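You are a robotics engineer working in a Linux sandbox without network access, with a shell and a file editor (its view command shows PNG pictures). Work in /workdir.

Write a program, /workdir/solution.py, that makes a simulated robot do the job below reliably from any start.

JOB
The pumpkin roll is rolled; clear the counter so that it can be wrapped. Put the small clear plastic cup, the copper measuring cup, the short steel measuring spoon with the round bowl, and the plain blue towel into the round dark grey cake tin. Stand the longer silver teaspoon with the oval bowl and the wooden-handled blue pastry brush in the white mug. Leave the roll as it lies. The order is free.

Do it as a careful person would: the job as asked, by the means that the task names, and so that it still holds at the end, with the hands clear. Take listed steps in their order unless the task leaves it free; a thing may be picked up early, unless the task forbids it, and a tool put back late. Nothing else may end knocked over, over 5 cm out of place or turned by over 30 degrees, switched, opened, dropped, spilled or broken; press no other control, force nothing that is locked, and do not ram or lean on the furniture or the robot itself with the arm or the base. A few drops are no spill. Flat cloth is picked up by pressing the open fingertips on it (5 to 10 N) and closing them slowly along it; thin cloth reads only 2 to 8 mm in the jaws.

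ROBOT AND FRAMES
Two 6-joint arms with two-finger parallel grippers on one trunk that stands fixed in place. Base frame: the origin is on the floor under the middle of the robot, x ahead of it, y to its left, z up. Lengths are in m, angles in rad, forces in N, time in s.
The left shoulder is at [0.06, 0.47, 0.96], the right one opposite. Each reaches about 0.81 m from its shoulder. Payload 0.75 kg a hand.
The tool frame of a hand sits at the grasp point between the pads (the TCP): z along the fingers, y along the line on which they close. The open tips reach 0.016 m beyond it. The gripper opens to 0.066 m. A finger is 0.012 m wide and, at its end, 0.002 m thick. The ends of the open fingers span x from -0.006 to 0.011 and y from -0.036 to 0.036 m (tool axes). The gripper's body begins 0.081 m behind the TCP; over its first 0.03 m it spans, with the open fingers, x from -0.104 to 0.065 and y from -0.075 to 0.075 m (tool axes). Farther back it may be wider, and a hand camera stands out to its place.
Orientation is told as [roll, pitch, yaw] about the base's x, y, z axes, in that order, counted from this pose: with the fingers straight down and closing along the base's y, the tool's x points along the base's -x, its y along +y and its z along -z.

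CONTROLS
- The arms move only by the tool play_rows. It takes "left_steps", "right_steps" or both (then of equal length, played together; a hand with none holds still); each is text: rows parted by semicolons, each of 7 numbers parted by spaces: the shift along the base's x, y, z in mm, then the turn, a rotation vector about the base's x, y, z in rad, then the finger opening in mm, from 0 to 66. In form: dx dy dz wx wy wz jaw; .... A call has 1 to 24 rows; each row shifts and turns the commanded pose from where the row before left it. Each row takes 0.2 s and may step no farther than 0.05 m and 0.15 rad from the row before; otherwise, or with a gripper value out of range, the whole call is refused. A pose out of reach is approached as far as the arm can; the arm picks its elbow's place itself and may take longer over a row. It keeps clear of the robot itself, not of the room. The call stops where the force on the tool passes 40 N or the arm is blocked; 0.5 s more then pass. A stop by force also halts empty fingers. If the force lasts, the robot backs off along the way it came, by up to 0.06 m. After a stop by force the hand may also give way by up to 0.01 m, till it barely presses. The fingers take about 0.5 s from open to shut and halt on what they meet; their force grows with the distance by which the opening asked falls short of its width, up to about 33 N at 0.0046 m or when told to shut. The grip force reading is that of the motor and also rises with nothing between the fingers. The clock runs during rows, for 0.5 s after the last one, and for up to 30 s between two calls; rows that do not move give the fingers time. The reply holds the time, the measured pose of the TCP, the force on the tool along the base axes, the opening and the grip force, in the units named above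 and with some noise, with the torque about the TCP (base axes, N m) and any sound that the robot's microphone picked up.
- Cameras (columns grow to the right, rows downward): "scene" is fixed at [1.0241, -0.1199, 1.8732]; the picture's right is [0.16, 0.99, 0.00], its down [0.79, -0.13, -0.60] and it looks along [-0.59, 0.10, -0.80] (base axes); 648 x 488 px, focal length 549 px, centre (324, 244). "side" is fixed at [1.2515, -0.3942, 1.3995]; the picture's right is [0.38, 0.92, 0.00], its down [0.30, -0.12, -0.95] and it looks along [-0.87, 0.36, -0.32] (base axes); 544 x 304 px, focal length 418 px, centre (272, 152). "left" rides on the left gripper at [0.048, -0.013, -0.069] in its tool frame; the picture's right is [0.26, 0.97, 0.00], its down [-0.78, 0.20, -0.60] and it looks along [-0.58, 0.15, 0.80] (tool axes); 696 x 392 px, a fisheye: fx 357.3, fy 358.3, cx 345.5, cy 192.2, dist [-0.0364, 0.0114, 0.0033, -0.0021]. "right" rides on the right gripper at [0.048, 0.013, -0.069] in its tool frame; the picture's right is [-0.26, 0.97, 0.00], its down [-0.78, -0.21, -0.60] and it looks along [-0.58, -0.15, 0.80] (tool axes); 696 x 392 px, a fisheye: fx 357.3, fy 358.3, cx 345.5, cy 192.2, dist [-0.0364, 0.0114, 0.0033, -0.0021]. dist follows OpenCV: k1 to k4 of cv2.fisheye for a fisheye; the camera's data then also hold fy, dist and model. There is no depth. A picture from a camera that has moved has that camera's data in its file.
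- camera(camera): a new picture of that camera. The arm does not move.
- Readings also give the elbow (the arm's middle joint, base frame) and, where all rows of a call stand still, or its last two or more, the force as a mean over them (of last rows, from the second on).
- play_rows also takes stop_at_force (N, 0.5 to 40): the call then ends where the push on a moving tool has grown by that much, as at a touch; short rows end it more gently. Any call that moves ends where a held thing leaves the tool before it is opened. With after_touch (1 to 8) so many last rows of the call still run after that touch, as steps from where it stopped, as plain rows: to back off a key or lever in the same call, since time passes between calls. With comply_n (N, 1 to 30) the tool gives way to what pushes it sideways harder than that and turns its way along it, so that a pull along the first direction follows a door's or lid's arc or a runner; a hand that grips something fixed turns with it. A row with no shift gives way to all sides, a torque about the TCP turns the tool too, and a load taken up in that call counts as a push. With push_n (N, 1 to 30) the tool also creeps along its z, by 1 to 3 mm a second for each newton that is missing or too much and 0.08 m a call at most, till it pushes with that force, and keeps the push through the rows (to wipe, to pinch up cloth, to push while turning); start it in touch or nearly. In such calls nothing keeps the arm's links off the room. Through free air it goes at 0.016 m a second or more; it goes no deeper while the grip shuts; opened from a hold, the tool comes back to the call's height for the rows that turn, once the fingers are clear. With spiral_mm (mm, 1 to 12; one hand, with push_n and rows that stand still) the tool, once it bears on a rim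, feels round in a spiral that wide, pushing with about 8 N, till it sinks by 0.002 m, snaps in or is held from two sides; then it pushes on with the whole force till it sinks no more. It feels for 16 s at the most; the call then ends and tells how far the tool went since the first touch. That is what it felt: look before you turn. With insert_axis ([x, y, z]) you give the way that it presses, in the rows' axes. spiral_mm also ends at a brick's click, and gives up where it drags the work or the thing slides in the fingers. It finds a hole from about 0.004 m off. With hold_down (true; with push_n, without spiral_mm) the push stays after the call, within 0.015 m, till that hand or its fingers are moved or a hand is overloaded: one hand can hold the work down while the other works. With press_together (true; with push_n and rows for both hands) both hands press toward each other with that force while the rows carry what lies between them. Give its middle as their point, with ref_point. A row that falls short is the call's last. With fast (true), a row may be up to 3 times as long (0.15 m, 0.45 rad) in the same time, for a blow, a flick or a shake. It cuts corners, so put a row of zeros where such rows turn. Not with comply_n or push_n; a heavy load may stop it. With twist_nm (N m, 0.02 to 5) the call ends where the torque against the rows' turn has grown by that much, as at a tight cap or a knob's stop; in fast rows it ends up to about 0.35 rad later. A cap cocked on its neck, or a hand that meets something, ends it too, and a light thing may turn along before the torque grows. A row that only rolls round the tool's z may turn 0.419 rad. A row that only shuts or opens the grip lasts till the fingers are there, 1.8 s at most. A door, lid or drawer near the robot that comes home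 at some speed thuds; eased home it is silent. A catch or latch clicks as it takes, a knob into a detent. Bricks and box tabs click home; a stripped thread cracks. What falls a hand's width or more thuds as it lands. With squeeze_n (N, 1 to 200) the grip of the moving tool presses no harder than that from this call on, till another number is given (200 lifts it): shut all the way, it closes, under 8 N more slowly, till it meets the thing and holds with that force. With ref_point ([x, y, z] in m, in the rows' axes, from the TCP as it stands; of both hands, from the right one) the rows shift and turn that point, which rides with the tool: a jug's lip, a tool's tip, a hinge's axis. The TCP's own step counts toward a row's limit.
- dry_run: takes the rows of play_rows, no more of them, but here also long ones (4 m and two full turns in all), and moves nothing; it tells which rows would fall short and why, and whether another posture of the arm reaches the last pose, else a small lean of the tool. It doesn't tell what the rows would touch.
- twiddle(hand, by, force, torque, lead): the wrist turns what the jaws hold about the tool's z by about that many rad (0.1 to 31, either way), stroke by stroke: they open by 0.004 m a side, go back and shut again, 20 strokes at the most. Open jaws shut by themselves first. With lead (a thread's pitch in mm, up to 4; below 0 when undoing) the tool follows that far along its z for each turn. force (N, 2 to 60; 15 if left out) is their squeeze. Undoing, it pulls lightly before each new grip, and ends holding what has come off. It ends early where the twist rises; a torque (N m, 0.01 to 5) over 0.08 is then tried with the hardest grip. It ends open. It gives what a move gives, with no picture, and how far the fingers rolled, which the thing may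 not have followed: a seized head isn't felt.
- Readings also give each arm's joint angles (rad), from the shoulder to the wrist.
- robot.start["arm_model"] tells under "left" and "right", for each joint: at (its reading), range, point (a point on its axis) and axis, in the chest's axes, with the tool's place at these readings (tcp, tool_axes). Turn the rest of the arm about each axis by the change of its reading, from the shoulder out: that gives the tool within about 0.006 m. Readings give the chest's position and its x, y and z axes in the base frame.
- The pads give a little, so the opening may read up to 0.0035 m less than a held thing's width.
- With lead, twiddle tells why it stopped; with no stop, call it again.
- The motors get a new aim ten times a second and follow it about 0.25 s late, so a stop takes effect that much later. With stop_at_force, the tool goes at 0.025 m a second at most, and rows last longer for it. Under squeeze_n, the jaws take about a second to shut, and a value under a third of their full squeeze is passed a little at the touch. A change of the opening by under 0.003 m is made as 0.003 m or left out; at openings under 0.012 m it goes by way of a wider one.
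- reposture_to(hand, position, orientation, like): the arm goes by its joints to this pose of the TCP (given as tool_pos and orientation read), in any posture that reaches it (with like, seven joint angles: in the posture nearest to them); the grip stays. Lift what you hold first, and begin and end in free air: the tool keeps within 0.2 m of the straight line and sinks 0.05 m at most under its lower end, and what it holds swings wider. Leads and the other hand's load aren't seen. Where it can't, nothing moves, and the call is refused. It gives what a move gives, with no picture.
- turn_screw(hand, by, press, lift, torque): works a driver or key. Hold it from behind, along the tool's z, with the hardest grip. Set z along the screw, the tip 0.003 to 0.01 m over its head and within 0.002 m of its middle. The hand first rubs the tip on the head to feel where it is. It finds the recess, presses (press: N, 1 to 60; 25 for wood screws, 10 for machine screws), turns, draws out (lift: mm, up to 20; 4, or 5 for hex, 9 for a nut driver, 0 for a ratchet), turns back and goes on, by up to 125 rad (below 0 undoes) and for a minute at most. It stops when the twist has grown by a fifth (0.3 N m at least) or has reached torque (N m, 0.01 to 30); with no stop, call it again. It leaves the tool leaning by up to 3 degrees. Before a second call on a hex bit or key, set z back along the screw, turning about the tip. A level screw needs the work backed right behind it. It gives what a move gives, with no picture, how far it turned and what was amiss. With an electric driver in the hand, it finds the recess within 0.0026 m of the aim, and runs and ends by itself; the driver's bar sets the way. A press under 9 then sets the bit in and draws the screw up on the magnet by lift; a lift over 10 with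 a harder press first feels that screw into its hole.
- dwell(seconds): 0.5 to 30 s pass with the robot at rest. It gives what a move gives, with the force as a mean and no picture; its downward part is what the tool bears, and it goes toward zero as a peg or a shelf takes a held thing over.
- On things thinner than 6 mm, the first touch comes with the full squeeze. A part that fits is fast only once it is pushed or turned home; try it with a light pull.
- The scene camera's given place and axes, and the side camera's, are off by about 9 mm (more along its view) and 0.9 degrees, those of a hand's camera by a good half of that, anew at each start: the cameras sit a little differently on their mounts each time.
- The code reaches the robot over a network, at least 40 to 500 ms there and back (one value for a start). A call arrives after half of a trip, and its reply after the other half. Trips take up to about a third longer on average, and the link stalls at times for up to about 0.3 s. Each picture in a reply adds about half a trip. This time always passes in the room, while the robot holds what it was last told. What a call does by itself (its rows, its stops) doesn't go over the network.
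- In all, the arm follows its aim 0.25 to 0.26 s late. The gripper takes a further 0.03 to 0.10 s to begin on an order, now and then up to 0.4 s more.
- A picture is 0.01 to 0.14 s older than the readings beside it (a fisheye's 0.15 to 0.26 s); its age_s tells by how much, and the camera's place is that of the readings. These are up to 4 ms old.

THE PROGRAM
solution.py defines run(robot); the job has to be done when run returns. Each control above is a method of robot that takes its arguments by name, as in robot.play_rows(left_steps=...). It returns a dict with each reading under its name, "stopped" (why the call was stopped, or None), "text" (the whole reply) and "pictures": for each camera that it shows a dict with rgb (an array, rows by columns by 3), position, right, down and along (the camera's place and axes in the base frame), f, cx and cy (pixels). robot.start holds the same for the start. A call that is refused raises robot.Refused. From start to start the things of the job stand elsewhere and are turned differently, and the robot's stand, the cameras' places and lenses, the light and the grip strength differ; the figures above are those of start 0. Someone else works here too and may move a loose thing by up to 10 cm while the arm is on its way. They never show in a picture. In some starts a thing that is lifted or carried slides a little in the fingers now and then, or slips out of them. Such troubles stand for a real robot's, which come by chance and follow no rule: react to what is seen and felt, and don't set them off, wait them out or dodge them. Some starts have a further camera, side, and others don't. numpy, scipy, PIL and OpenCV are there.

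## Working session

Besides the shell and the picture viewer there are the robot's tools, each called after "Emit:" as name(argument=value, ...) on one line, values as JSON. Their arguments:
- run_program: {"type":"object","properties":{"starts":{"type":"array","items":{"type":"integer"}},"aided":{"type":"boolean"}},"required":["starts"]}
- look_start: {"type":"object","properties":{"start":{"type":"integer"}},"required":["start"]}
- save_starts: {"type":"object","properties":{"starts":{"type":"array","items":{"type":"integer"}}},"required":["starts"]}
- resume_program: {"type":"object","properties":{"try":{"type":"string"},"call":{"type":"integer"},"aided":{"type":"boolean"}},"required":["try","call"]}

Start 0 reads:
time: 0.0
left_tool_pos: [0.2956, 0.1943, 1.1926]
left_orientation: [0.005, 0.007, -0.002]
left_force: [-0.2, -0.4, 0.3]
left_ft_torque: [0.04, 0.02, 0.04]
left_opening: 0.0661
left_grasp_force: 0.0
left_joint angles: [0.862, 0.141, 0.0, 0.93, 0.003, 2.08, 0.86]
left_elbow: [0.1262, 0.393, 1.2491]
right_tool_pos: [0.3005, -0.4703, 1.1581]
right_orientation: [-0.002, 0.007, 0.0]
right_force: [-0.5, 0.2, -1.0]
right_ft_torque: [0.01, -0.01, 0.0]
right_opening: 0.0661
right_grasp_force: 0.1
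right_joint angles: [0.0, -0.335, 0.0, 1.583, -0.002, 1.901, -0.002]
right_elbow: [0.0179, -0.4703, 1.2629]
chest position: [0.0001, 0.0, 0.96]
chest axes: [[1.0, 0.0, 0.0], [0.0, 1.0, 0.0], [0.0, 0.0, 1.0]]
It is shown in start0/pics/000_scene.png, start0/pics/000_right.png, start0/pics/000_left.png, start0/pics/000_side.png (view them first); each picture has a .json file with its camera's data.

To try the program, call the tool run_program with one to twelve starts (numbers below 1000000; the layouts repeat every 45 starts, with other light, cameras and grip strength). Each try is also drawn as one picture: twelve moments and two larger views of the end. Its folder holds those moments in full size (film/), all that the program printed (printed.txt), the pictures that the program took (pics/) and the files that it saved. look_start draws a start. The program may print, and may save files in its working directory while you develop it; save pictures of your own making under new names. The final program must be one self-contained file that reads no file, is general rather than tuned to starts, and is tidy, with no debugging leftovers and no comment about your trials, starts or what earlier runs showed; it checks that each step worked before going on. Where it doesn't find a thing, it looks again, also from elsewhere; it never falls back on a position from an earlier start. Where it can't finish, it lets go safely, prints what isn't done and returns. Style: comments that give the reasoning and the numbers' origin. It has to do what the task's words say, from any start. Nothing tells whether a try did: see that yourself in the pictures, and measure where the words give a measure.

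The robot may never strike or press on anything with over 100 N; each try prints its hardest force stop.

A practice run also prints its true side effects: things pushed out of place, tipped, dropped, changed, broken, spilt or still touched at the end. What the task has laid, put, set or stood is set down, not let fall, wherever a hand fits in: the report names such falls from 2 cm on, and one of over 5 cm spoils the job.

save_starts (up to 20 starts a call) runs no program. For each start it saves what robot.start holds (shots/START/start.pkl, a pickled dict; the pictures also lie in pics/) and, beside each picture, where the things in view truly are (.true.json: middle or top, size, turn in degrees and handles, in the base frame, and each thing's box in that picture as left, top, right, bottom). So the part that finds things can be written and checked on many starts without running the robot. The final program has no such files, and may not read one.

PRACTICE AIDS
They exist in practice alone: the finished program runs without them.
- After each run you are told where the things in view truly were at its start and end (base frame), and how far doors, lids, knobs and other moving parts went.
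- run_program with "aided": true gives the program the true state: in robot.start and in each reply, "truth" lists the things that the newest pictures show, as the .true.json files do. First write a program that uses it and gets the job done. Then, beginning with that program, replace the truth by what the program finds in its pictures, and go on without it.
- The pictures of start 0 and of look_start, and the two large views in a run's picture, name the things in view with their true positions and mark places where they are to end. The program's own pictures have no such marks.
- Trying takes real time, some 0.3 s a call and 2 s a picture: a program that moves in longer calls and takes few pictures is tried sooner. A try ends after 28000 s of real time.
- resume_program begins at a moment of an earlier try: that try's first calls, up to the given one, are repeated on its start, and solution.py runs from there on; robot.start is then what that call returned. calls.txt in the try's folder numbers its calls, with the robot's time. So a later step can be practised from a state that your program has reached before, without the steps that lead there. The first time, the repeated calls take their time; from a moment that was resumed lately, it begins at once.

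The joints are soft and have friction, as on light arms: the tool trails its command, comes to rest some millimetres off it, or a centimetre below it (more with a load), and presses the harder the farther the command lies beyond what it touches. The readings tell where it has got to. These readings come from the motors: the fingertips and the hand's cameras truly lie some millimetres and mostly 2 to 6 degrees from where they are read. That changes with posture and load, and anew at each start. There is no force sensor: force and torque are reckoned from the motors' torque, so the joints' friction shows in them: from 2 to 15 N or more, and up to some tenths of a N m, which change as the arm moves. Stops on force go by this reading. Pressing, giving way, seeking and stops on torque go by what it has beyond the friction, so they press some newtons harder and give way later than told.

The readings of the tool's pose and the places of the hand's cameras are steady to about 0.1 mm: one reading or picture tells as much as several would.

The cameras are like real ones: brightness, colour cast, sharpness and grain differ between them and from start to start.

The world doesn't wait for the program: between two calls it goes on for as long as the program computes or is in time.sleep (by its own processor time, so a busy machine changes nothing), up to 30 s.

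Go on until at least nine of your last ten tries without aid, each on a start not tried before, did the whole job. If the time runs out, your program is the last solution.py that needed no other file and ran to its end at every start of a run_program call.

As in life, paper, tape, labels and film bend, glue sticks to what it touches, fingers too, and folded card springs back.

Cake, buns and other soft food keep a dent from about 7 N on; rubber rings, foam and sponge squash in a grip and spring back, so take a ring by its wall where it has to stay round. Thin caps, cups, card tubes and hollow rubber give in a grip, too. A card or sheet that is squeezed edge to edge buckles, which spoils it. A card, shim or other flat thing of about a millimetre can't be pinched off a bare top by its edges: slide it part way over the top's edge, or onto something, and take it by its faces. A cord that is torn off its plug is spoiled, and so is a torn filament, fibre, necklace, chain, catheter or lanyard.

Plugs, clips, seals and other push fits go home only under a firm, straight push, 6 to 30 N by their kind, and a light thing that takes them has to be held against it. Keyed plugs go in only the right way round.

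```bash
cd /workdir; ls -laR . | head -50; cat start0/pics/*.json; nproc; free -g; python3 -c "import sys; print(sys.version)"; pip list 2>/dev/null
```

```text
.:
total 16
drwxr-xr-x  4 agent agent 4096 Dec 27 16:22 .
drwxr-xr-x 22 root  root  4096 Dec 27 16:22 ..
drwxr-xr-x  2 agent agent 4096 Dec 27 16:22 pics
drwxr-xr-x  3 agent agent 4096 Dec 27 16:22 start0

./pics:
total 8
drwxr-xr-x 2 agent agent 4096 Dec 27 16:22 .
drwxr-xr-x 4 agent agent 4096 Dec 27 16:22 ..

./start0:
total 12
drwxr-xr-x 3 agent agent 4096 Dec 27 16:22 .
drwxr-xr-x 4 agent agent 4096 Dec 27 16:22 ..
drwxr-xr-x 2 agent agent 4096 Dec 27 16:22 pics

./start0/pics:
total 1532
drwxr-xr-x 2 agent agent   4096 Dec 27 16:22 .
drwxr-xr-x 3 agent agent   4096 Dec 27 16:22 ..
-rw-r--r-- 1 agent agent    273 Jan  1  1970 000_left.json
-rw-r--r-- 1 agent agent 372679 Jan  1  1970 000_left.png
-rw-r--r-- 1 agent agent    277 Jan  1  1970 000_right.json
-rw-r--r-- 1 agent agent 363446 Jan  1  1970 000_right.png
-rw-r--r-- 1 agent agent    198 Jan  1  1970 000_scene.json
-rw-r--r-- 1 agent agent 511124 Jan  1  1970 000_scene.png
-rw-r--r-- 1 agent agent    197 Jan  1  1970 000_side.json
-rw-r--r-- 1 agent agent 290875 Jan  1  1970 000_side.png
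{"position": [0.2484, 0.1817, 1.2623], "right": [-0.2534, 0.9674, 0.0062], "down": [0.78, 0.2004, 0.5929], "along": [0.5723, 0.1551, -0.8053], "f": 357.3, "cx": 345.5, "cy": 192.2, "fy": 358.3, "dist": [-0.0364, 0.0114, 0.0033, -0.0021], "model": "fisheye", "age_s": 0.189}{"position": [0.2542, -0.4576, 1.2278], "right": [0.2557, 0.9668, -0.0034], "down": [0.7797, -0.2042, 0.5919], "along": [0.5715, -0.1539, -0.806], "f": 357.3, "cx": 345.5, "cy": 192.2, "fy": 358.3, "dist": [-0.0364, 0.0114, 0.0033, -0.0021], "model": "fisheye", "age_s": 0.255}{"position": [1.0241, -0.1199, 1.8732], "right": [0.1635, 0.9865, 0.0], "down": [0.7874, -0.1305, -0.6025], "along": [-0.5944, 0.0985, -0.7982], "f": 548.6, "cx": 324.0, "cy": 244.0, "age_s": 0.089}{"position": [1.2515, -0.3942, 1.3995], "right": [0.3845, 0.9231, 0.0], "down": [0.2975, -0.1239, -0.9466], "along": [-0.8739, 0.364, -0.3223], "f": 417.6, "cx": 272.0, "cy": 152.0, "age_s": 0.078}2
               total        used        free      shared  buff/cache   available
Mem:               3           0           3           0           0           3
Swap:              0           0           0
3.13.15 (main, Aug  5 2026, 12:25:43) [GCC 15.3.0]
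```

View /workdir/start0/pics/000_scene.png

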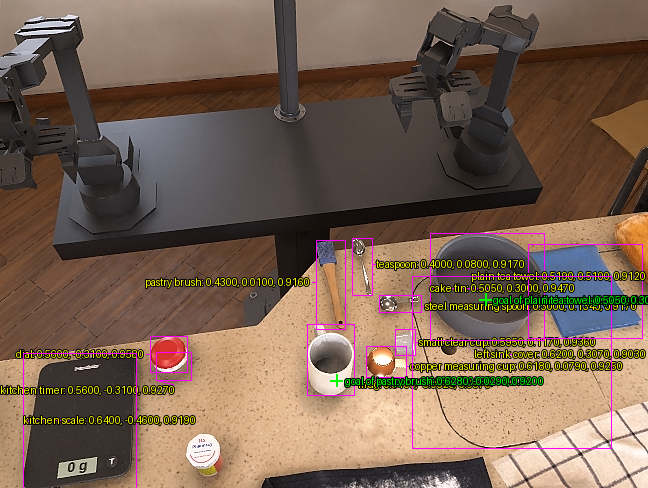

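View /workdir/start0/pics/000_right.png

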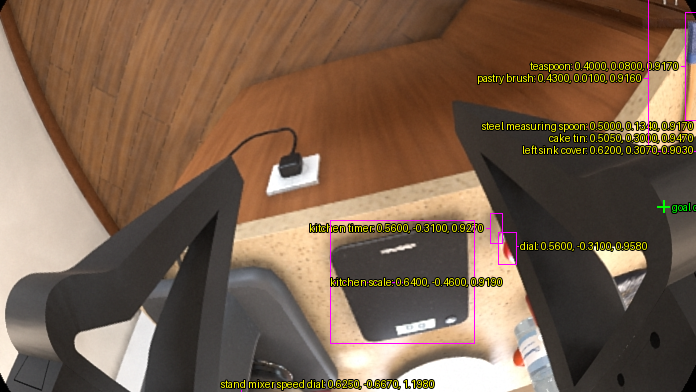

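View /workdir/start0/pics/000_left.png

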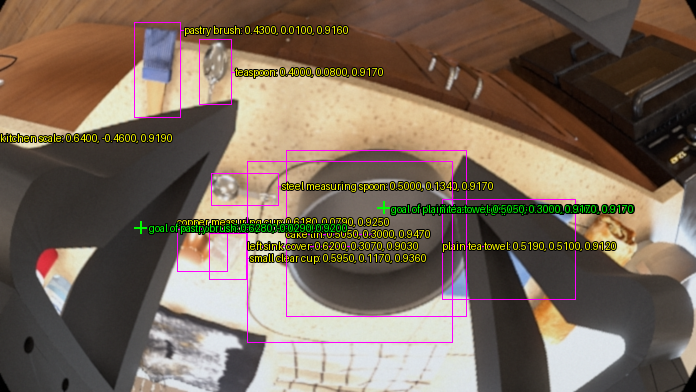

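View /workdir/start0/pics/000_side.png

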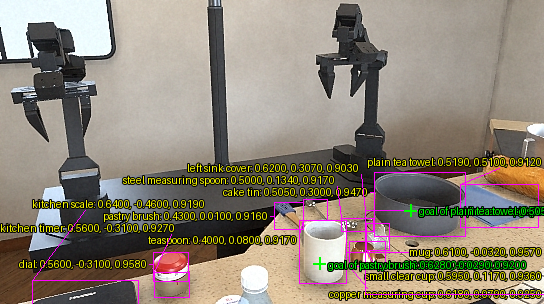

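Emit:
save_starts(starts=[0,1,2,3,4,5,6,7,8,9,10,11,12,13,14,15,16,17,18,19])

```text
shots/0: start.pkl, pics/000_scene.true.json, pics/000_right.true.json, pics/000_left.true.json, pics/000_side.true.json
shots/1: start.pkl, pics/000_scene.true.json, pics/000_right.true.json, pics/000_left.true.json, pics/000_side.true.json
shots/2: start.pkl, pics/000_scene.true.json, pics/000_right.true.json, pics/000_left.true.json, pics/000_side.true.json
shots/3: start.pkl, pics/000_scene.true.json, pics/000_right.true.json, pics/000_left.true.json, pics/000_side.true.json
shots/4: start.pkl, pics/000_scene.true.json, pics/000_right.true.json, pics/000_left.true.json, pics/000_side.true.json
shots/5: start.pkl, pics/000_scene.true.json, pics/000_right.true.json, pics/000_left.true.json, pics/000_side.true.json
shots/6: start.pkl, pics/000_scene.true.json, pics/000_right.true.json, pics/000_left.true.json, pics/000_side.true.json
shots/7: start.pkl, pics/000_scene.true.json, pics/000_right.true.json, pics/000_left.true.json, pics/000_side.true.json
shots/8: start.pkl, pics/000_scene.true.json, pics/000_right.true.json, pics/000_left.true.json, pics/000_side.true.json
shots/9: start.pkl, pics/000_scene.true.json, pics/000_right.true.json, pics/000_left.true.json, pics/000_side.true.json
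shots/10: start.pkl, pics/000_scene.true.json, pics/000_right.true.json, pics/000_left.true.json, pics/000_side.true.json
shots/11: start.pkl, pics/000_scene.true.json, pics/000_right.true.json, pics/000_left.true.json, pics/000_side.true.json
shots/12: start.pkl, pics/000_scene.true.json, pics/000_right.true.json, pics/000_left.true.json, pics/000_side.true.json
shots/13: start.pkl, pics/000_scene.true.json, pics/000_right.true.json, pics/000_left.true.json, pics/000_side.true.json
shots/14: start.pkl, pics/000_scene.true.json, pics/000_right.true.json, pics/000_left.true.json, pics/000_side.true.json
shots/15: start.pkl, pics/000_scene.true.json, pics/000_right.true.json, pics/000_left.true.json, pics/000_side.true.json
shots/16: start.pkl, pics/000_scene.true.json, pics/000_right.true.json, pics/000_left.true.json, pics/000_side.true.json
shots/17: start.pkl, pics/000_scene.true.json, pics/000_right.true.json, pics/000_left.true.json, pics/000_side.true.json
shots/18: start.pkl, pics/000_scene.true.json, pics/000_right.true.json, pics/000_left.true.json, pics/000_side.true.json
shots/19: start.pkl, pics/000_scene.true.json, pics/000_right.true.json, pics/000_left.true.json, pics/000_side.true.json
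```

Emit:
save_starts(starts=[20,21,22,23,24,25,26,27,28,29,30,31,32,33,34,35,36,37,38,39])

```text
shots/20: start.pkl, pics/000_scene.true.json, pics/000_right.true.json, pics/000_left.true.json, pics/000_side.true.json
shots/21: start.pkl, pics/000_scene.true.json, pics/000_right.true.json, pics/000_left.true.json, pics/000_side.true.json
shots/22: start.pkl, pics/000_scene.true.json, pics/000_right.true.json, pics/000_left.true.json, pics/000_side.true.json
shots/23: start.pkl, pics/000_scene.true.json, pics/000_right.true.json, pics/000_left.true.json, pics/000_side.true.json
shots/24: start.pkl, pics/000_scene.true.json, pics/000_right.true.json, pics/000_left.true.json, pics/000_side.true.json
shots/25: start.pkl, pics/000_scene.true.json, pics/000_right.true.json, pics/000_left.true.json, pics/000_side.true.json
shots/26: start.pkl, pics/000_scene.true.json, pics/000_right.true.json, pics/000_left.true.json, pics/000_side.true.json
shots/27: start.pkl, pics/000_scene.true.json, pics/000_right.true.json, pics/000_left.true.json, pics/000_side.true.json
shots/28: start.pkl, pics/000_scene.true.json, pics/000_right.true.json, pics/000_left.true.json, pics/000_side.true.json
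shots/29: start.pkl, pics/000_scene.true.json, pics/000_right.true.json, pics/000_left.true.json, pics/000_side.true.json
shots/30: start.pkl, pics/000_scene.true.json, pics/000_right.true.json, pics/000_left.true.json, pics/000_side.true.json
shots/31: start.pkl, pics/000_scene.true.json, pics/000_right.true.json, pics/000_left.true.json, pics/000_side.true.json
shots/32: start.pkl, pics/000_scene.true.json, pics/000_right.true.json, pics/000_left.true.json, pics/000_side.true.json
shots/33: start.pkl, pics/000_scene.true.json, pics/000_right.true.json, pics/000_left.true.json, pics/000_side.true.json
shots/34: start.pkl, pics/000_scene.true.json, pics/000_right.true.json, pics/000_left.true.json, pics/000_side.true.json
shots/35: start.pkl, pics/000_scene.true.json, pics/000_right.true.json, pics/000_left.true.json, pics/000_side.true.json
shots/36: start.pkl, pics/000_scene.true.json, pics/000_right.true.json, pics/000_left.true.json, pics/000_side.true.json
shots/37: start.pkl, pics/000_scene.true.json, pics/000_right.true.json, pics/000_left.true.json, pics/000_side.true.json
shots/38: start.pkl, pics/000_scene.true.json, pics/000_right.true.json, pics/000_left.true.json, pics/000_side.true.json
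shots/39: start.pkl, pics/000_scene.true.json, pics/000_right.true.json, pics/000_left.true.json, pics/000_side.true.json
```

```bash
cd /workdir; ls -R shots/0; cat shots/0/pics/000_scene.true.json; echo; cat shots/0/pics/000_right.true.json; echo; python3 -c "
import pickle
d=pickle.load(open('shots/0/start.pkl','rb'))
for k,v in d.items():
    if k=='pictures':
        for c,p in v.items(): print(c,{kk:(vv if kk!='rgb' else vv.shape) for kk,vv in p.items()})
    else: print(k,repr(v))
"; python3 -c "import cv2,scipy,numpy,PIL; print(cv2.__version__,scipy.__version__,numpy.__version__,PIL.__version__)"; python3 -c "import matplotlib"; python3 -c "import torch"; python3 -c "import sklearn"; which gcc g++ cc
```

```text
shots/0:
pics
start.pkl

shots/0/pics:
000_left.json
000_left.png
000_left.true.json
000_right.json
000_right.png
000_right.true.json
000_scene.json
000_scene.png
000_scene.true.json
000_side.json
000_side.png
000_side.true.json
{"time_s": 0.0, "things": [{"name": "small clear cup", "centre": [0.595, 0.117, 0.936], "size": [0.061, 0.046, 0.033], "yaw": 132.0, "tilt": 79, "foot_top_z": [0.9, 0.973], "box": [395, 329, 415, 355]}, {"name": "cake tin", "centre": [0.505, 0.3, 0.947], "size": [0.21, 0.207, 0.075], "yaw": 90.0, "tilt": 0, "foot_top_z": [0.909, 0.985], "box": [430, 233, 544, 340]}, {"name": "copper measuring cup", "centre": [0.618, 0.079, 0.925], "size": [0.074, 0.056, 0.03], "yaw": 78.0, "tilt": 180, "foot_top_z": [0.91, 0.94], "box": [366, 346, 406, 377]}, {"name": "steel measuring spoon", "centre": [0.5, 0.134, 0.917], "size": [0.084, 0.036, 0.014], "yaw": 90.0, "tilt": 0, "foot_top_z": [0.91, 0.924], "box": [379, 295, 421, 312]}, {"name": "plain tea towel", "centre": [0.519, 0.51, 0.912], "corners": [[0.42, 0.591, 0.911], [0.421, 0.432, 0.911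], [0.621, 0.429, 0.91], [0.618, 0.588, 0.911]], "top_z": 0.923, "own_corners": [[0.621, 0.429, 0.91], [0.622, 0.435, 0.912], [0.614, 0.433, 0.914], [0.612, 0.431, 0.916]], "lies_open": 0.26, "box": [528, 244, 642, 338]}, {"name": "teaspoon", "centre": [0.4, 0.08, 0.917], "size": [0.14, 0.029, 0.014], "yaw": -180.0, "tilt": 0, "foot_top_z": [0.91, 0.924], "handles": [[0.419, 0.08, 0.917]], "box": [352, 238, 372, 295]}, {"name": "mug", "centre": [0.61, -0.032, 0.957], "size": [0.116, 0.078, 0.095], "yaw": -171.0, "tilt": 0, "foot_top_z": [0.91, 1.005], "handles": [[0.557, -0.04, 0.965]], "box": [307, 324, 354, 395]}, {"name": "pastry brush", "centre": [0.43, 0.01, 0.916], "size": [0.206, 0.036, 0.011], "yaw": 180.0, "tilt": 0, "foot_top_z": [0.91, 0.921], "handles": [[0.469, 0.01, 0.915]], "box": [316, 240, 345, 329]}, {"name": "dial", "centre": [0.56, -0.31, 0.958], "moves": "turns", "axis": [0.0, 0.0, -1.0], "pivot": [0.56, -0.31, 0.949], "now": 0.0, "shut_open": [0.0, 355.0], "box": [150, 336, 187, 372]}, {"name": "kitchen timer", "centre": [0.56, -0.31, 0.927], "size": [0.062, 0.062, 0.034], "yaw": 100.0, "tilt": 0, "foot_top_z": [0.91, 0.944], "box": [156, 352, 191, 380]}, {"name": "stand mixer speed dial", "centre": [0.625, -0.667, 1.198], "handles": [[0.625, -0.669, 1.198]], "moves": "turns", "axis": [0.0, -1.0, 0.0], "pivot": [0.625, -0.678, 1.198], "now": 0.0, "shut_open": [0.0, 120.0]}, {"name": "kitchen scale", "centre": [0.64, -0.46, 0.919], "size": [0.17, 0.22, 0.018], "yaw": 90.0, "tilt": 0, "foot_top_z": [0.91, 0.928], "box": [23, 353, 136, 488]}, {"name": "left sink cover", "centre": [0.62, 0.307, 0.903], "size": [0.295, 0.359, 0.012], "yaw": 90.0, "tilt": 0, "foot_top_z": [0.897, 0.909], "box": [412, 276, 611, 448]}]}
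{"time_s": 0.0, "things": [{"name": "small clear cup", "centre": [0.595, 0.117, 0.936], "size": [0.061, 0.046, 0.033], "yaw": 132.0, "tilt": 79, "foot_top_z": [0.9, 0.973]}, {"name": "cake tin", "centre": [0.505, 0.3, 0.947], "size": [0.21, 0.207, 0.075], "yaw": 90.0, "tilt": 0, "foot_top_z": [0.909, 0.985], "box": [728, 115, 739, 158]}, {"name": "copper measuring cup", "centre": [0.618, 0.079, 0.925], "size": [0.074, 0.056, 0.03], "yaw": 78.0, "tilt": 180, "foot_top_z": [0.91, 0.94]}, {"name": "steel measuring spoon", "centre": [0.5, 0.134, 0.917], "size": [0.084, 0.036, 0.014], "yaw": 90.0, "tilt": 0, "foot_top_z": [0.91, 0.924], "box": [707, 112, 737, 143]}, {"name": "plain tea towel", "centre": [0.519, 0.51, 0.912], "corners": [[0.42, 0.591, 0.911], [0.421, 0.432, 0.911], [0.621, 0.429, 0.91], [0.618, 0.588, 0.911]], "top_z": 0.923, "own_corners": [[0.621, 0.429, 0.91], [0.622, 0.435, 0.912], [0.614, 0.433, 0.914], [0.612, 0.431, 0.916]], "lies_open": 0.26}, {"name": "teaspoon", "centre": [0.4, 0.08, 0.917], "size": [0.14, 0.029, 0.014], "yaw": -180.0, "tilt": 0, "foot_top_z": [0.91, 0.924], "handles": [[0.419, 0.08, 0.917]], "box": [685, 12, 736, 120]}, {"name": "mug", "centre": [0.61, -0.032, 0.957], "size": [0.116, 0.078, 0.095], "yaw": -171.0, "tilt": 0, "foot_top_z": [0.91, 1.005], "handles": [[0.557, -0.04, 0.965]]}, {"name": "pastry brush", "centre": [0.43, 0.01, 0.916], "size": [0.206, 0.036, 0.011], "yaw": 180.0, "tilt": 0, "foot_top_z": [0.91, 0.921], "handles": [[0.469, 0.01, 0.915]], "box": [648, -6, 728, 151]}, {"name": "dial", "centre": [0.56, -0.31, 0.958], "moves": "turns", "axis": [0.0, 0.0, -1.0], "pivot": [0.56, -0.31, 0.949], "now": 0.0, "shut_open": [0.0, 355.0], "box": [498, 232, 516, 264]}, {"name": "kitchen timer", "centre": [0.56, -0.31, 0.927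], "size": [0.062, 0.062, 0.034], "yaw": 100.0, "tilt": 0, "foot_top_z": [0.91, 0.944], "box": [490, 213, 502, 243]}, {"name": "stand mixer speed dial", "centre": [0.625, -0.667, 1.198], "handles": [[0.625, -0.669, 1.198]], "moves": "turns", "axis": [0.0, -1.0, 0.0], "pivot": [0.625, -0.678, 1.198], "now": 0.0, "shut_open": [0.0, 120.0], "box": [221, 482, 262, 514]}, {"name": "kitchen scale", "centre": [0.64, -0.46, 0.919], "size": [0.17, 0.22, 0.018], "yaw": 90.0, "tilt": 0, "foot_top_z": [0.91, 0.928], "box": [330, 220, 474, 343]}, {"name": "left sink cover", "centre": [0.62, 0.307, 0.903], "size": [0.295, 0.359, 0.012], "yaw": 90.0, "tilt": 0, "foot_top_z": [0.897, 0.909], "box": [713, 94, 739, 151]}]}
stopped None
text 'time: 0.0\nleft_tool_pos: [0.2956, 0.1943, 1.1926]\nleft_orientation: [0.005, 0.007, -0.002]\nleft_force: [-0.2, -0.4, 0.3]\nleft_ft_torque: [0.04, 0.02, 0.04]\nleft_opening: 0.0661\nleft_grasp_force: 0.0\nleft_joint angles: [0.862, 0.141, 0.0, 0.93, 0.003, 2.08, 0.86]\nleft_elbow: [0.1262, 0.393, 1.2491]\nright_tool_pos: [0.3005, -0.4703, 1.1581]\nright_orientation: [-0.002, 0.007, 0.0]\nright_force: [-0.5, 0.2, -1.0]\nright_ft_torque: [0.01, -0.01, 0.0]\nright_opening: 0.0661\nright_grasp_force: 0.1\nright_joint angles: [0.0, -0.335, 0.0, 1.583, -0.002, 1.901, -0.002]\nright_elbow: [0.0179, -0.4703, 1.2629]\nchest position: [0.0001, 0.0, 0.96]\nchest axes: [[1.0, 0.0, 0.0], [0.0, 1.0, 0.0], [0.0, 0.0, 1.0]]'
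time 0.0
left_tool_pos [0.2956, 0.1943, 1.1926]
left_orientation [0.005, 0.007, -0.002]
left_force [-0.2, -0.4, 0.3]
left_ft_torque [0.04, 0.02, 0.04]
left_opening 0.0661
left_grasp_force 0.0
left_joint angles [0.862, 0.141, 0.0, 0.93, 0.003, 2.08, 0.86]
left_elbow [0.1262, 0.393, 1.2491]
right_tool_pos [0.3005, -0.4703, 1.1581]
right_orientation [-0.002, 0.007, 0.0]
right_force [-0.5, 0.2, -1.0]
right_ft_torque [0.01, -0.01, 0.0]
right_opening 0.0661
right_grasp_force 0.1
right_joint angles [0.0, -0.335, 0.0, 1.583, -0.002, 1.901, -0.002]
right_elbow [0.0179, -0.4703, 1.2629]
chest position [0.0001, 0.0, 0.96]
chest axes [[1.0, 0.0, 0.0], [0.0, 1.0, 0.0], [0.0, 0.0, 1.0]]
scene {'position': array([ 1.0241, -0.1199,  1.8732]), 'right': array([0.1635, 0.9865, 0.    ]), 'down': array([ 0.7874, -0.1305, -0.6025]), 'along': array([-0.5944,  0.0985, -0.7982]), 'f': 548.6, 'cx': 324.0, 'cy': 244.0, 'age_s': 0.089, 'rgb': (488, 648, 3)}
right {'position': array([ 0.2542, -0.4576,  1.2278]), 'right': array([ 0.2557,  0.9668, -0.0034]), 'down': array([ 0.7797, -0.2042,  0.5919]), 'along': array([ 0.5715, -0.1539, -0.806 ]), 'f': 357.3, 'cx': 345.5, 'cy': 192.2, 'fy': 358.3, 'dist': array([-0.0364,  0.0114,  0.0033, -0.0021]), 'model': 'fisheye', 'age_s': 0.255, 'rgb': (392, 696, 3)}
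left {'position': array([0.2484, 0.1817, 1.2623]), 'right': array([-0.2534,  0.9674,  0.0062]), 'down': array([0.78  , 0.2004, 0.5929]), 'along': array([ 0.5723,  0.1551, -0.8053]), 'f': 357.3, 'cx': 345.5, 'cy': 192.2, 'fy': 358.3, 'dist': array([-0.0364,  0.0114,  0.0033, -0.0021]), 'model': 'fisheye', 'age_s': 0.189, 'rgb': (392, 696, 3)}
side {'position': array([ 1.2515, -0.3942,  1.3995]), 'right': array([0.3845, 0.9231, 0.    ]), 'down': array([ 0.2975, -0.1239, -0.9466]), 'along': array([-0.8739,  0.364 , -0.3223]), 'f': 417.6, 'cx': 272.0, 'cy': 152.0, 'age_s': 0.078, 'rgb': (304, 544, 3)}
arm_model {'left': {'at': [0.86184, 0.14137, 0.0, 0.92956, 0.00297, 2.07956, 0.8601], 'range': [[-3.05433, 3.05433], [-1.81514, 1.22173], [0.0, 0.0], [0.03491, 3.10669], [-3.05433, 3.05433], [-1.8326, 2.19911], [-3.05433, 3.05433]], 'point': [[0.06, 0.47, -0.048], [0.06, 0.47, 0.0], [0.06, 0.47, 0.0], [0.1259, 0.3932, 0.2886], [0.2402, 0.2599, 0.3845], [0.2973, 0.1933, 0.4324], [0.2965, 0.1939, 0.3277]], 'axis': [[0.0, 0.0, -1.0], [0.7591, 0.651, 0.0], [0.0, 0.0, 0.0], [0.7591, 0.651, 0.0], [-0.5714, 0.6662, -0.4793], [0.76, 0.65, -0.0025], [0.0078, -0.0052, 1.0]], 'slides': [False, False, False, False, False, False, False], 'tcp': [0.2958, 0.1943, 0.2327], 'tool_axes': [[-1.0, 0.0023, 0.007], [0.0024, 1.0, 0.0052], [-0.007, 0.0052, -1.0]]}, 'right': {'at': [-0.00052, -0.33493, 0.0, 1.58336, -0.0014, 1.90136, -0.00262], 'range': [[-3.05433, 3.05433], [-1.81514, 1.22173], [0.0, 0.0], [0.03491, 3.10669], [-3.05433, 3.05433], [-1.8326, 2.19911], [-3.05433, 3.05433]], 'point': [[0.06, -0.47, -0.0481], [0.06, -0.47, 0.0], [0.06, -0.47, 0.0], [0.0176, -0.47, 0.3029], [0.2073, -0.4701, 0.3663], [0.3022, -0.4701, 0.3979], [0.3013, -0.4703, 0.2932]], 'axis': [[0.0, 0.0, 1.0], [0.0006, 1.0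, 0.0], [0.0, 0.0, 0.0], [0.0006, 1.0, 0.0], [0.9485, -0.0006, 0.3167], [0.001, 1.0, -0.0013], [-0.0083, -0.0013, -1.0]], 'slides': [False, False, False, False, False, False, False], 'tcp': [0.3006, -0.4704, 0.1982], 'tool_axes': [[-1.0, -0.0007, 0.0075], [-0.0007, 1.0, -0.0013], [-0.0075, -0.0013, -1.0]]}}
4.12.0 1.16.1 2.3.5 12.3.0Traceback (most recent call last):
  File "<string>", line 1, in <module>
    import matplotlib
ModuleNotFoundError: No module named 'matplotlib'
Traceback (most recent call last):
  File "<string>", line 1, in <module>
    import torch
ModuleNotFoundError: No module named 'torch'
Traceback (most recent call last):
  File "<string>", line 1, in <module>
    import sklearn
ModuleNotFoundError: No module named 'sklearn'
which: no gcc in (/usr/local/sbin:/usr/local/bin:/usr/sbin:/usr/bin:/sbin:/bin)
which: no g++ in (/usr/local/sbin:/usr/local/bin:/usr/sbin:/usr/bin:/sbin:/bin)
which: no cc in (/usr/local/sbin:/usr/local/bin:/usr/sbin:/usr/bin:/sbin:/bin)
```

```bash
cd /workdir; cat > tab.py <<'E'
import json,pickle,glob,os,sys
import numpy as np
for s in sorted(int(x) for x in os.listdir('shots')):
    T={}
    for c in ('scene','left','right','side'):
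        f=f'shots/{s}/pics/000_{c}.true.json'
        if os.path.exists(f):
            for t in json.load(open(f))['things']: T.setdefault(t['name'],t)
    d=pickle.load(open(f'shots/{s}/start.pkl','rb'))
    o=f'{s:2d} '
    for n in ['small clear cup','copper measuring cup','steel measuring spoon','teaspoon','pastry brush','mug','cake tin','plain tea towel']:
        t=T.get(n)
        if t is None: o+=' NONE '; continue
        o+='|%.3f %.3f %.3f y%4d t%3d'%(*t['centre'],t.get('yaw',0),t.get('tilt',0))
    print(o)
E
python3 tab.py
```

```text
 0 |0.595 0.117 0.936 y 132 t 79|0.618 0.079 0.925 y  78 t180|0.500 0.134 0.917 y  90 t  0|0.400 0.080 0.917 y-180 t  0|0.430 0.010 0.916 y 180 t  0|0.610 -0.032 0.957 y-171 t  0|0.505 0.300 0.947 y  90 t  0|0.519 0.510 0.912 y   0 t  0
 1 |0.595 0.117 0.936 y 132 t 79|0.618 0.079 0.925 y  78 t180|0.500 0.134 0.917 y  90 t  0|0.400 0.080 0.917 y-180 t  0|0.430 0.010 0.916 y 180 t  0|0.612 -0.159 0.957 y  15 t  0|0.505 0.300 0.947 y  90 t  0|0.519 0.510 0.912 y   0 t  0
 2 |0.645 0.117 0.936 y 132 t 79|0.668 0.079 0.925 y  78 t180|0.550 0.134 0.917 y  90 t  0|0.450 0.080 0.917 y-180 t  0|0.480 0.010 0.916 y 180 t  0|0.636 -0.091 0.957 y -65 t  0|0.555 0.300 0.947 y  90 t  0|0.569 0.510 0.912 y   0 t  0
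 3 |0.545 0.117 0.936 y 132 t 79|0.568 0.079 0.925 y  78 t180|0.450 0.134 0.917 y  90 t  0|0.359 0.113 0.917 y-112 t  0|0.380 0.010 0.916 y 180 t  0|0.572 -0.135 0.957 y-143 t  0|0.455 0.300 0.947 y  90 t  0|0.469 0.510 0.912 y   0 t  0
 4 |0.545 0.167 0.936 y 132 t 79|0.568 0.129 0.925 y  78 t180|0.450 0.184 0.917 y  90 t  0|0.350 0.130 0.917 y-180 t  0|0.435 0.028 0.916 y -15 t  0|0.578 -0.095 0.957 y -95 t  0|0.455 0.350 0.947 y  90 t  0|0.469 0.560 0.912 y   0 t  0
 5 |0.545 0.067 0.936 y 132 t 79|0.568 0.029 0.925 y  78 t180|0.450 0.084 0.917 y  90 t  0|0.353 0.056 0.917 y  41 t  0|0.380 -0.040 0.916 y 180 t  0|0.555 -0.172 0.957 y  -9 t  0|0.455 0.250 0.947 y  90 t  0|0.469 0.460 0.912 y   0 t  0
 6 |0.595 0.018 0.936 y 132 t 79|0.618 -0.021 0.925 y  78 t180|0.500 0.034 0.917 y  90 t  0|0.440 -0.041 0.917 y-177 t  0|0.430 -0.090 0.916 y-180 t  0|0.654 -0.218 0.957 y -66 t  0|0.505 0.200 0.947 y  90 t  0|0.519 0.410 0.912 y   0 t  0
 7 |0.545 0.067 0.936 y 132 t 79|0.568 0.029 0.925 y  78 t180|0.450 0.084 0.917 y  90 t  0|0.350 0.030 0.917 y-180 t  0|0.380 -0.040 0.916 y 180 t  0|0.509 -0.213 0.957 y  10 t  0|0.455 0.250 0.947 y  90 t  0|0.469 0.460 0.912 y   0 t  0
 8 |0.545 0.117 0.936 y 132 t 79|0.568 0.079 0.925 y  78 t180|0.450 0.134 0.917 y  90 t  0|0.345 0.086 0.917 y -34 t  0|0.470 -0.024 0.916 y 176 t  0|0.560 -0.154 0.957 y-139 t  0|0.455 0.300 0.947 y  90 t  0|0.469 0.510 0.912 y   0 t  0
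 9 |0.545 0.067 0.936 y 132 t 79|0.568 0.029 0.925 y  78 t180|0.450 0.084 0.917 y  90 t  0|0.344 0.056 0.917 y -37 t  0|0.380 -0.040 0.916 y 180 t  0|0.601 -0.149 0.957 y   9 t  0|0.455 0.250 0.947 y  90 t  0|0.469 0.460 0.912 y   0 t  0
10 |0.645 0.117 0.936 y 132 t 79|0.668 0.079 0.925 y  78 t180|0.550 0.134 0.917 y  90 t  0|0.456 0.112 0.917 y -81 t  0|0.480 0.010 0.916 y 180 t  0|0.646 -0.129 0.957 y-153 t  0|0.555 0.300 0.947 y  90 t  0|0.569 0.510 0.912 y   0 t  0
11 |0.595 0.167 0.936 y 132 t 79|0.618 0.129 0.925 y  78 t180|0.500 0.184 0.917 y  90 t  0|0.395 0.168 0.917 y-144 t  0|0.461 0.055 0.916 y  16 t  0|0.600 -0.135 0.957 y-131 t  0|0.505 0.350 0.947 y  90 t  0|0.519 0.560 0.912 y   0 t  0
12 |0.595 0.117 0.936 y 132 t 79|0.618 0.079 0.925 y  78 t180|0.500 0.134 0.917 y  90 t  0|0.400 0.080 0.917 y-180 t  0|0.461 0.020 0.916 y 173 t  0|0.644 -0.109 0.957 y -98 t  0|0.505 0.300 0.947 y  90 t  0|0.519 0.510 0.912 y   0 t  0
13 |0.595 0.068 0.936 y 132 t 79|0.618 0.029 0.925 y  78 t180|0.500 0.084 0.917 y  90 t  0|0.400 0.030 0.917 y-180 t  0|0.430 -0.040 0.916 y-180 t  0|0.665 -0.164 0.957 y -17 t  0|0.505 0.250 0.947 y  90 t  0|0.519 0.460 0.912 y   0 t  0
14 |0.595 0.167 0.936 y 132 t 79|0.618 0.129 0.925 y  78 t180|0.500 0.184 0.917 y  90 t  0|0.408 0.161 0.917 y-111 t  0|0.430 0.060 0.916 y 180 t  0|0.536 -0.038 0.957 y 164 t  0|0.505 0.350 0.947 y  90 t  0|0.519 0.560 0.912 y   0 t  0
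15 |0.545 -0.033 0.936 y 132 t 79|0.568 -0.071 0.925 y  78 t180|0.450 -0.016 0.917 y  90 t  0|0.350 -0.070 0.917 y-180 t  0|0.380 -0.140 0.916 y 180 t  0|0.566 -0.212 0.957 y-152 t  0|0.455 0.150 0.947 y  90 t  0|0.469 0.360 0.912 y   0 t  0
16 |0.595 0.067 0.936 y 132 t 79|0.618 0.029 0.925 y  78 t180|0.500 0.084 0.917 y  90 t  0|0.400 0.030 0.917 y-180 t  0|0.430 -0.040 0.916 y 180 t  0|0.548 -0.151 0.957 y -94 t  0|0.505 0.250 0.947 y  90 t  0|0.519 0.460 0.912 y   0 t  0
17 |0.545 0.067 0.936 y 132 t 79|0.568 0.029 0.925 y  78 t180|0.450 0.084 0.917 y  90 t  0|0.352 0.056 0.917 y -54 t  0|0.397 -0.053 0.916 y 175 t  0|0.567 -0.179 0.957 y-141 t  0|0.455 0.250 0.947 y  90 t  0|0.469 0.460 0.912 y   0 t  0
18 |0.545 0.067 0.936 y 132 t 79|0.568 0.029 0.925 y  78 t180|0.450 0.084 0.917 y  90 t  0|0.350 0.030 0.917 y-180 t  0|0.380 -0.040 0.916 y 180 t  0|0.551 -0.243 0.957 y  71 t  0|0.455 0.250 0.947 y  90 t  0|0.469 0.460 0.912 y   0 t  0
19 |0.545 -0.033 0.936 y 132 t 79|0.568 -0.071 0.925 y  78 t180|0.450 -0.016 0.917 y  90 t  0|0.340 -0.039 0.917 y-134 t  0|0.513 -0.149 0.916 y 179 t  0|0.538 -0.265 0.957 y -65 t  0|0.455 0.150 0.947 y  90 t  0|0.469 0.360 0.912 y   0 t  0
20 |0.545 0.068 0.936 y 132 t 79|0.568 0.029 0.925 y  78 t180|0.450 0.084 0.917 y  90 t  0|0.350 0.030 0.917 y-180 t  0|0.380 -0.040 0.916 y-180 t  0|0.506 -0.221 0.957 y-173 t  0|0.455 0.250 0.947 y  90 t  0|0.469 0.460 0.912 y   0 t  0
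21 |0.695 0.017 0.936 y 132 t 79|0.718 -0.021 0.925 y  78 t180|0.600 0.034 0.917 y  90 t  0|0.458 0.035 0.917 y  90 t  0|0.530 -0.090 0.916 y 180 t  0|0.721 -0.184 0.957 y 121 t  0|0.605 0.200 0.947 y  90 t  0|0.619 0.410 0.912 y   0 t  0
22 |0.645 0.067 0.936 y 132 t 79|0.668 0.029 0.925 y  78 t180|0.550 0.084 0.917 y  90 t  0|0.447 0.079 0.917 y 177 t  0|0.480 -0.040 0.916 y 180 t  0|0.662 -0.199 0.957 y   7 t  0|0.555 0.250 0.947 y  90 t  0|0.569 0.460 0.912 y   0 t  0
23 |0.545 0.167 0.936 y 132 t 79|0.568 0.129 0.925 y  78 t180|0.450 0.184 0.917 y  90 t  0|0.346 0.169 0.917 y 129 t  0|0.380 0.060 0.916 y 180 t  0|0.567 -0.022 0.957 y  89 t  0|0.455 0.350 0.947 y  90 t  0|0.469 0.560 0.912 y   0 t  0
24 |0.595 0.167 0.936 y 132 t 79|0.618 0.129 0.925 y  78 t180|0.500 0.184 0.917 y  90 t  0|0.420 0.161 0.917 y -61 t  0|0.430 0.060 0.916 y 180 t  0|0.551 -0.093 0.957 y 157 t  0|0.505 0.350 0.947 y  90 t  0|0.519 0.560 0.912 y   0 t  0
25 |0.545 0.117 0.936 y 132 t 79|0.568 0.079 0.925 y  78 t180|0.450 0.134 0.917 y  90 t  0|0.348 0.097 0.917 y 145 t  0|0.380 0.010 0.916 y 180 t  0|0.559 -0.077 0.957 y 162 t  0|0.455 0.300 0.947 y  90 t  0|0.469 0.510 0.912 y   0 t  0
26 |0.595 0.067 0.936 y 132 t 79|0.618 0.029 0.925 y  78 t180|0.500 0.084 0.917 y  90 t  0|0.400 0.030 0.917 y-180 t  0|0.441 -0.032 0.916 y 179 t  0|0.546 -0.160 0.957 y -75 t  0|0.505 0.250 0.947 y  90 t  0|0.519 0.460 0.912 y   0 t  0
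27 |0.545 0.167 0.936 y 132 t 79|0.568 0.129 0.925 y  78 t180|0.450 0.184 0.917 y  90 t  0|0.344 0.161 0.917 y-114 t  0|0.380 0.060 0.916 y 180 t  0|0.593 -0.005 0.957 y -38 t  0|0.455 0.350 0.947 y  90 t  0|0.469 0.560 0.912 y   0 t  0
28 |0.595 0.117 0.936 y 132 t 79|0.618 0.079 0.925 y  78 t180|0.500 0.134 0.917 y  90 t  0|0.400 0.080 0.917 y-180 t  0|0.443 0.021 0.916 y 173 t  0|0.613 -0.178 0.957 y  92 t  0|0.505 0.300 0.947 y  90 t  0|0.519 0.510 0.912 y   0 t  0
29 |0.595 0.017 0.936 y 132 t 79|0.618 -0.021 0.925 y  78 t180|0.500 0.034 0.917 y  90 t  0|0.400 -0.020 0.917 y-180 t  0|0.430 -0.090 0.916 y 180 t  0|0.625 -0.228 0.957 y-169 t  0|0.505 0.200 0.947 y  90 t  0|0.519 0.410 0.912 y   0 t  0
30 |0.645 0.167 0.936 y 132 t 79|0.668 0.129 0.925 y  78 t180|0.550 0.184 0.917 y  90 t  0|0.448 0.144 0.917 y-175 t  0|0.534 0.047 0.916 y-176 t  0|0.657 -0.061 0.957 y 112 t  0|0.555 0.350 0.947 y  90 t  0|0.569 0.560 0.912 y   0 t  0
31 |0.545 0.067 0.936 y 132 t 79|0.568 0.029 0.925 y  78 t180|0.450 0.084 0.917 y  90 t  0|0.350 0.030 0.917 y-180 t  0|0.380 -0.040 0.916 y 180 t  0|0.535 -0.141 0.957 y   9 t  0|0.455 0.250 0.947 y  90 t  0|0.469 0.460 0.912 y   0 t  0
32 |0.595 0.167 0.936 y 132 t 79|0.618 0.129 0.925 y  78 t180|0.500 0.184 0.917 y  90 t  0|0.400 0.130 0.917 y-180 t  0|0.430 0.060 0.916 y 180 t  0|0.554 -0.038 0.957 y -87 t  0|0.505 0.350 0.947 y  90 t  0|0.519 0.560 0.912 y   0 t  0
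33 |0.545 0.067 0.936 y 132 t 79|0.568 0.029 0.925 y  78 t180|0.450 0.084 0.917 y  90 t  0|0.350 0.030 0.917 y-180 t  0|0.380 -0.040 0.916 y 180 t  0|0.566 -0.218 0.957 y  91 t  0|0.455 0.250 0.947 y  90 t  0|0.469 0.460 0.912 y   0 t  0
34 |0.645 0.117 0.936 y 132 t 79|0.668 0.079 0.925 y  78 t180|0.550 0.134 0.917 y  90 t  0|0.450 0.080 0.917 y-180 t  0|0.477 0.031 0.916 y-179 t  0|0.657 -0.111 0.957 y 177 t  0|0.555 0.300 0.947 y  90 t  0|0.569 0.510 0.912 y   0 t  0
35 |0.595 0.067 0.936 y 132 t 79|0.618 0.029 0.925 y  78 t180|0.500 0.084 0.917 y  90 t  0|0.397 0.071 0.917 y   6 t  0|0.430 -0.040 0.916 y 180 t  0|0.604 -0.148 0.957 y -74 t  0|0.505 0.250 0.947 y  90 t  0|0.519 0.460 0.912 y   0 t  0
36 |0.645 0.117 0.936 y 132 t 79|0.668 0.079 0.925 y  78 t180|0.550 0.134 0.917 y  90 t  0|0.442 0.120 0.917 y 142 t  0|0.480 0.010 0.916 y 180 t  0|0.666 -0.085 0.957 y -97 t  0|0.555 0.300 0.947 y  90 t  0|0.569 0.510 0.912 y   0 t  0
37 |0.595 0.067 0.936 y 132 t 79|0.618 0.029 0.925 y  78 t180|0.500 0.084 0.917 y  90 t  0|0.397 0.071 0.917 y-142 t  0|0.430 -0.040 0.916 y 180 t  0|0.619 -0.214 0.957 y-167 t  0|0.505 0.250 0.947 y  90 t  0|0.519 0.460 0.912 y   0 t  0
38 |0.545 0.068 0.936 y 132 t 79|0.568 0.029 0.925 y  78 t180|0.450 0.084 0.917 y  90 t  0|0.350 0.030 0.917 y-180 t  0|0.380 -0.040 0.916 y-180 t  0|0.535 -0.211 0.957 y 118 t  0|0.455 0.250 0.947 y  90 t  0|0.469 0.460 0.912 y   0 t  0
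39 |0.545 0.067 0.936 y 132 t 79|0.568 0.029 0.925 y  78 t180|0.450 0.084 0.917 y  90 t  0|0.348 0.080 0.917 y -31 t  0|0.380 -0.040 0.916 y 180 t  0|0.551 -0.200 0.957 y -27 t  0|0.455 0.250 0.947 y  90 t  0|0.469 0.460 0.912 y   0 t  0
```

```bash
cd /workdir; cat > mont.py <<'E'
import pickle,sys,cv2,numpy as np
cam=sys.argv[1]; ss=[int(x) for x in sys.argv[2].split(',')]; nc=int(sys.argv[3])
ims=[]
for s in ss:
    d=pickle.load(open(f'shots/{s}/start.pkl','rb'))
    im=d['pictures'][cam]['rgb'][:,:,::-1].copy()
    cv2.putText(im,str(s),(5,20),0,0.7,(0,255,0),2)
    ims.append(im)
while len(ims)%nc: ims.append(ims[0]*0)
cv2.imwrite('/tmp/m.png',np.vstack([np.hstack(ims[i:i+nc]) for i in range(0,len(ims),nc)]))
E
python3 mont.py scene 0,1,2,3,4,5,6,7,8 3
```

```text
(no output)
```

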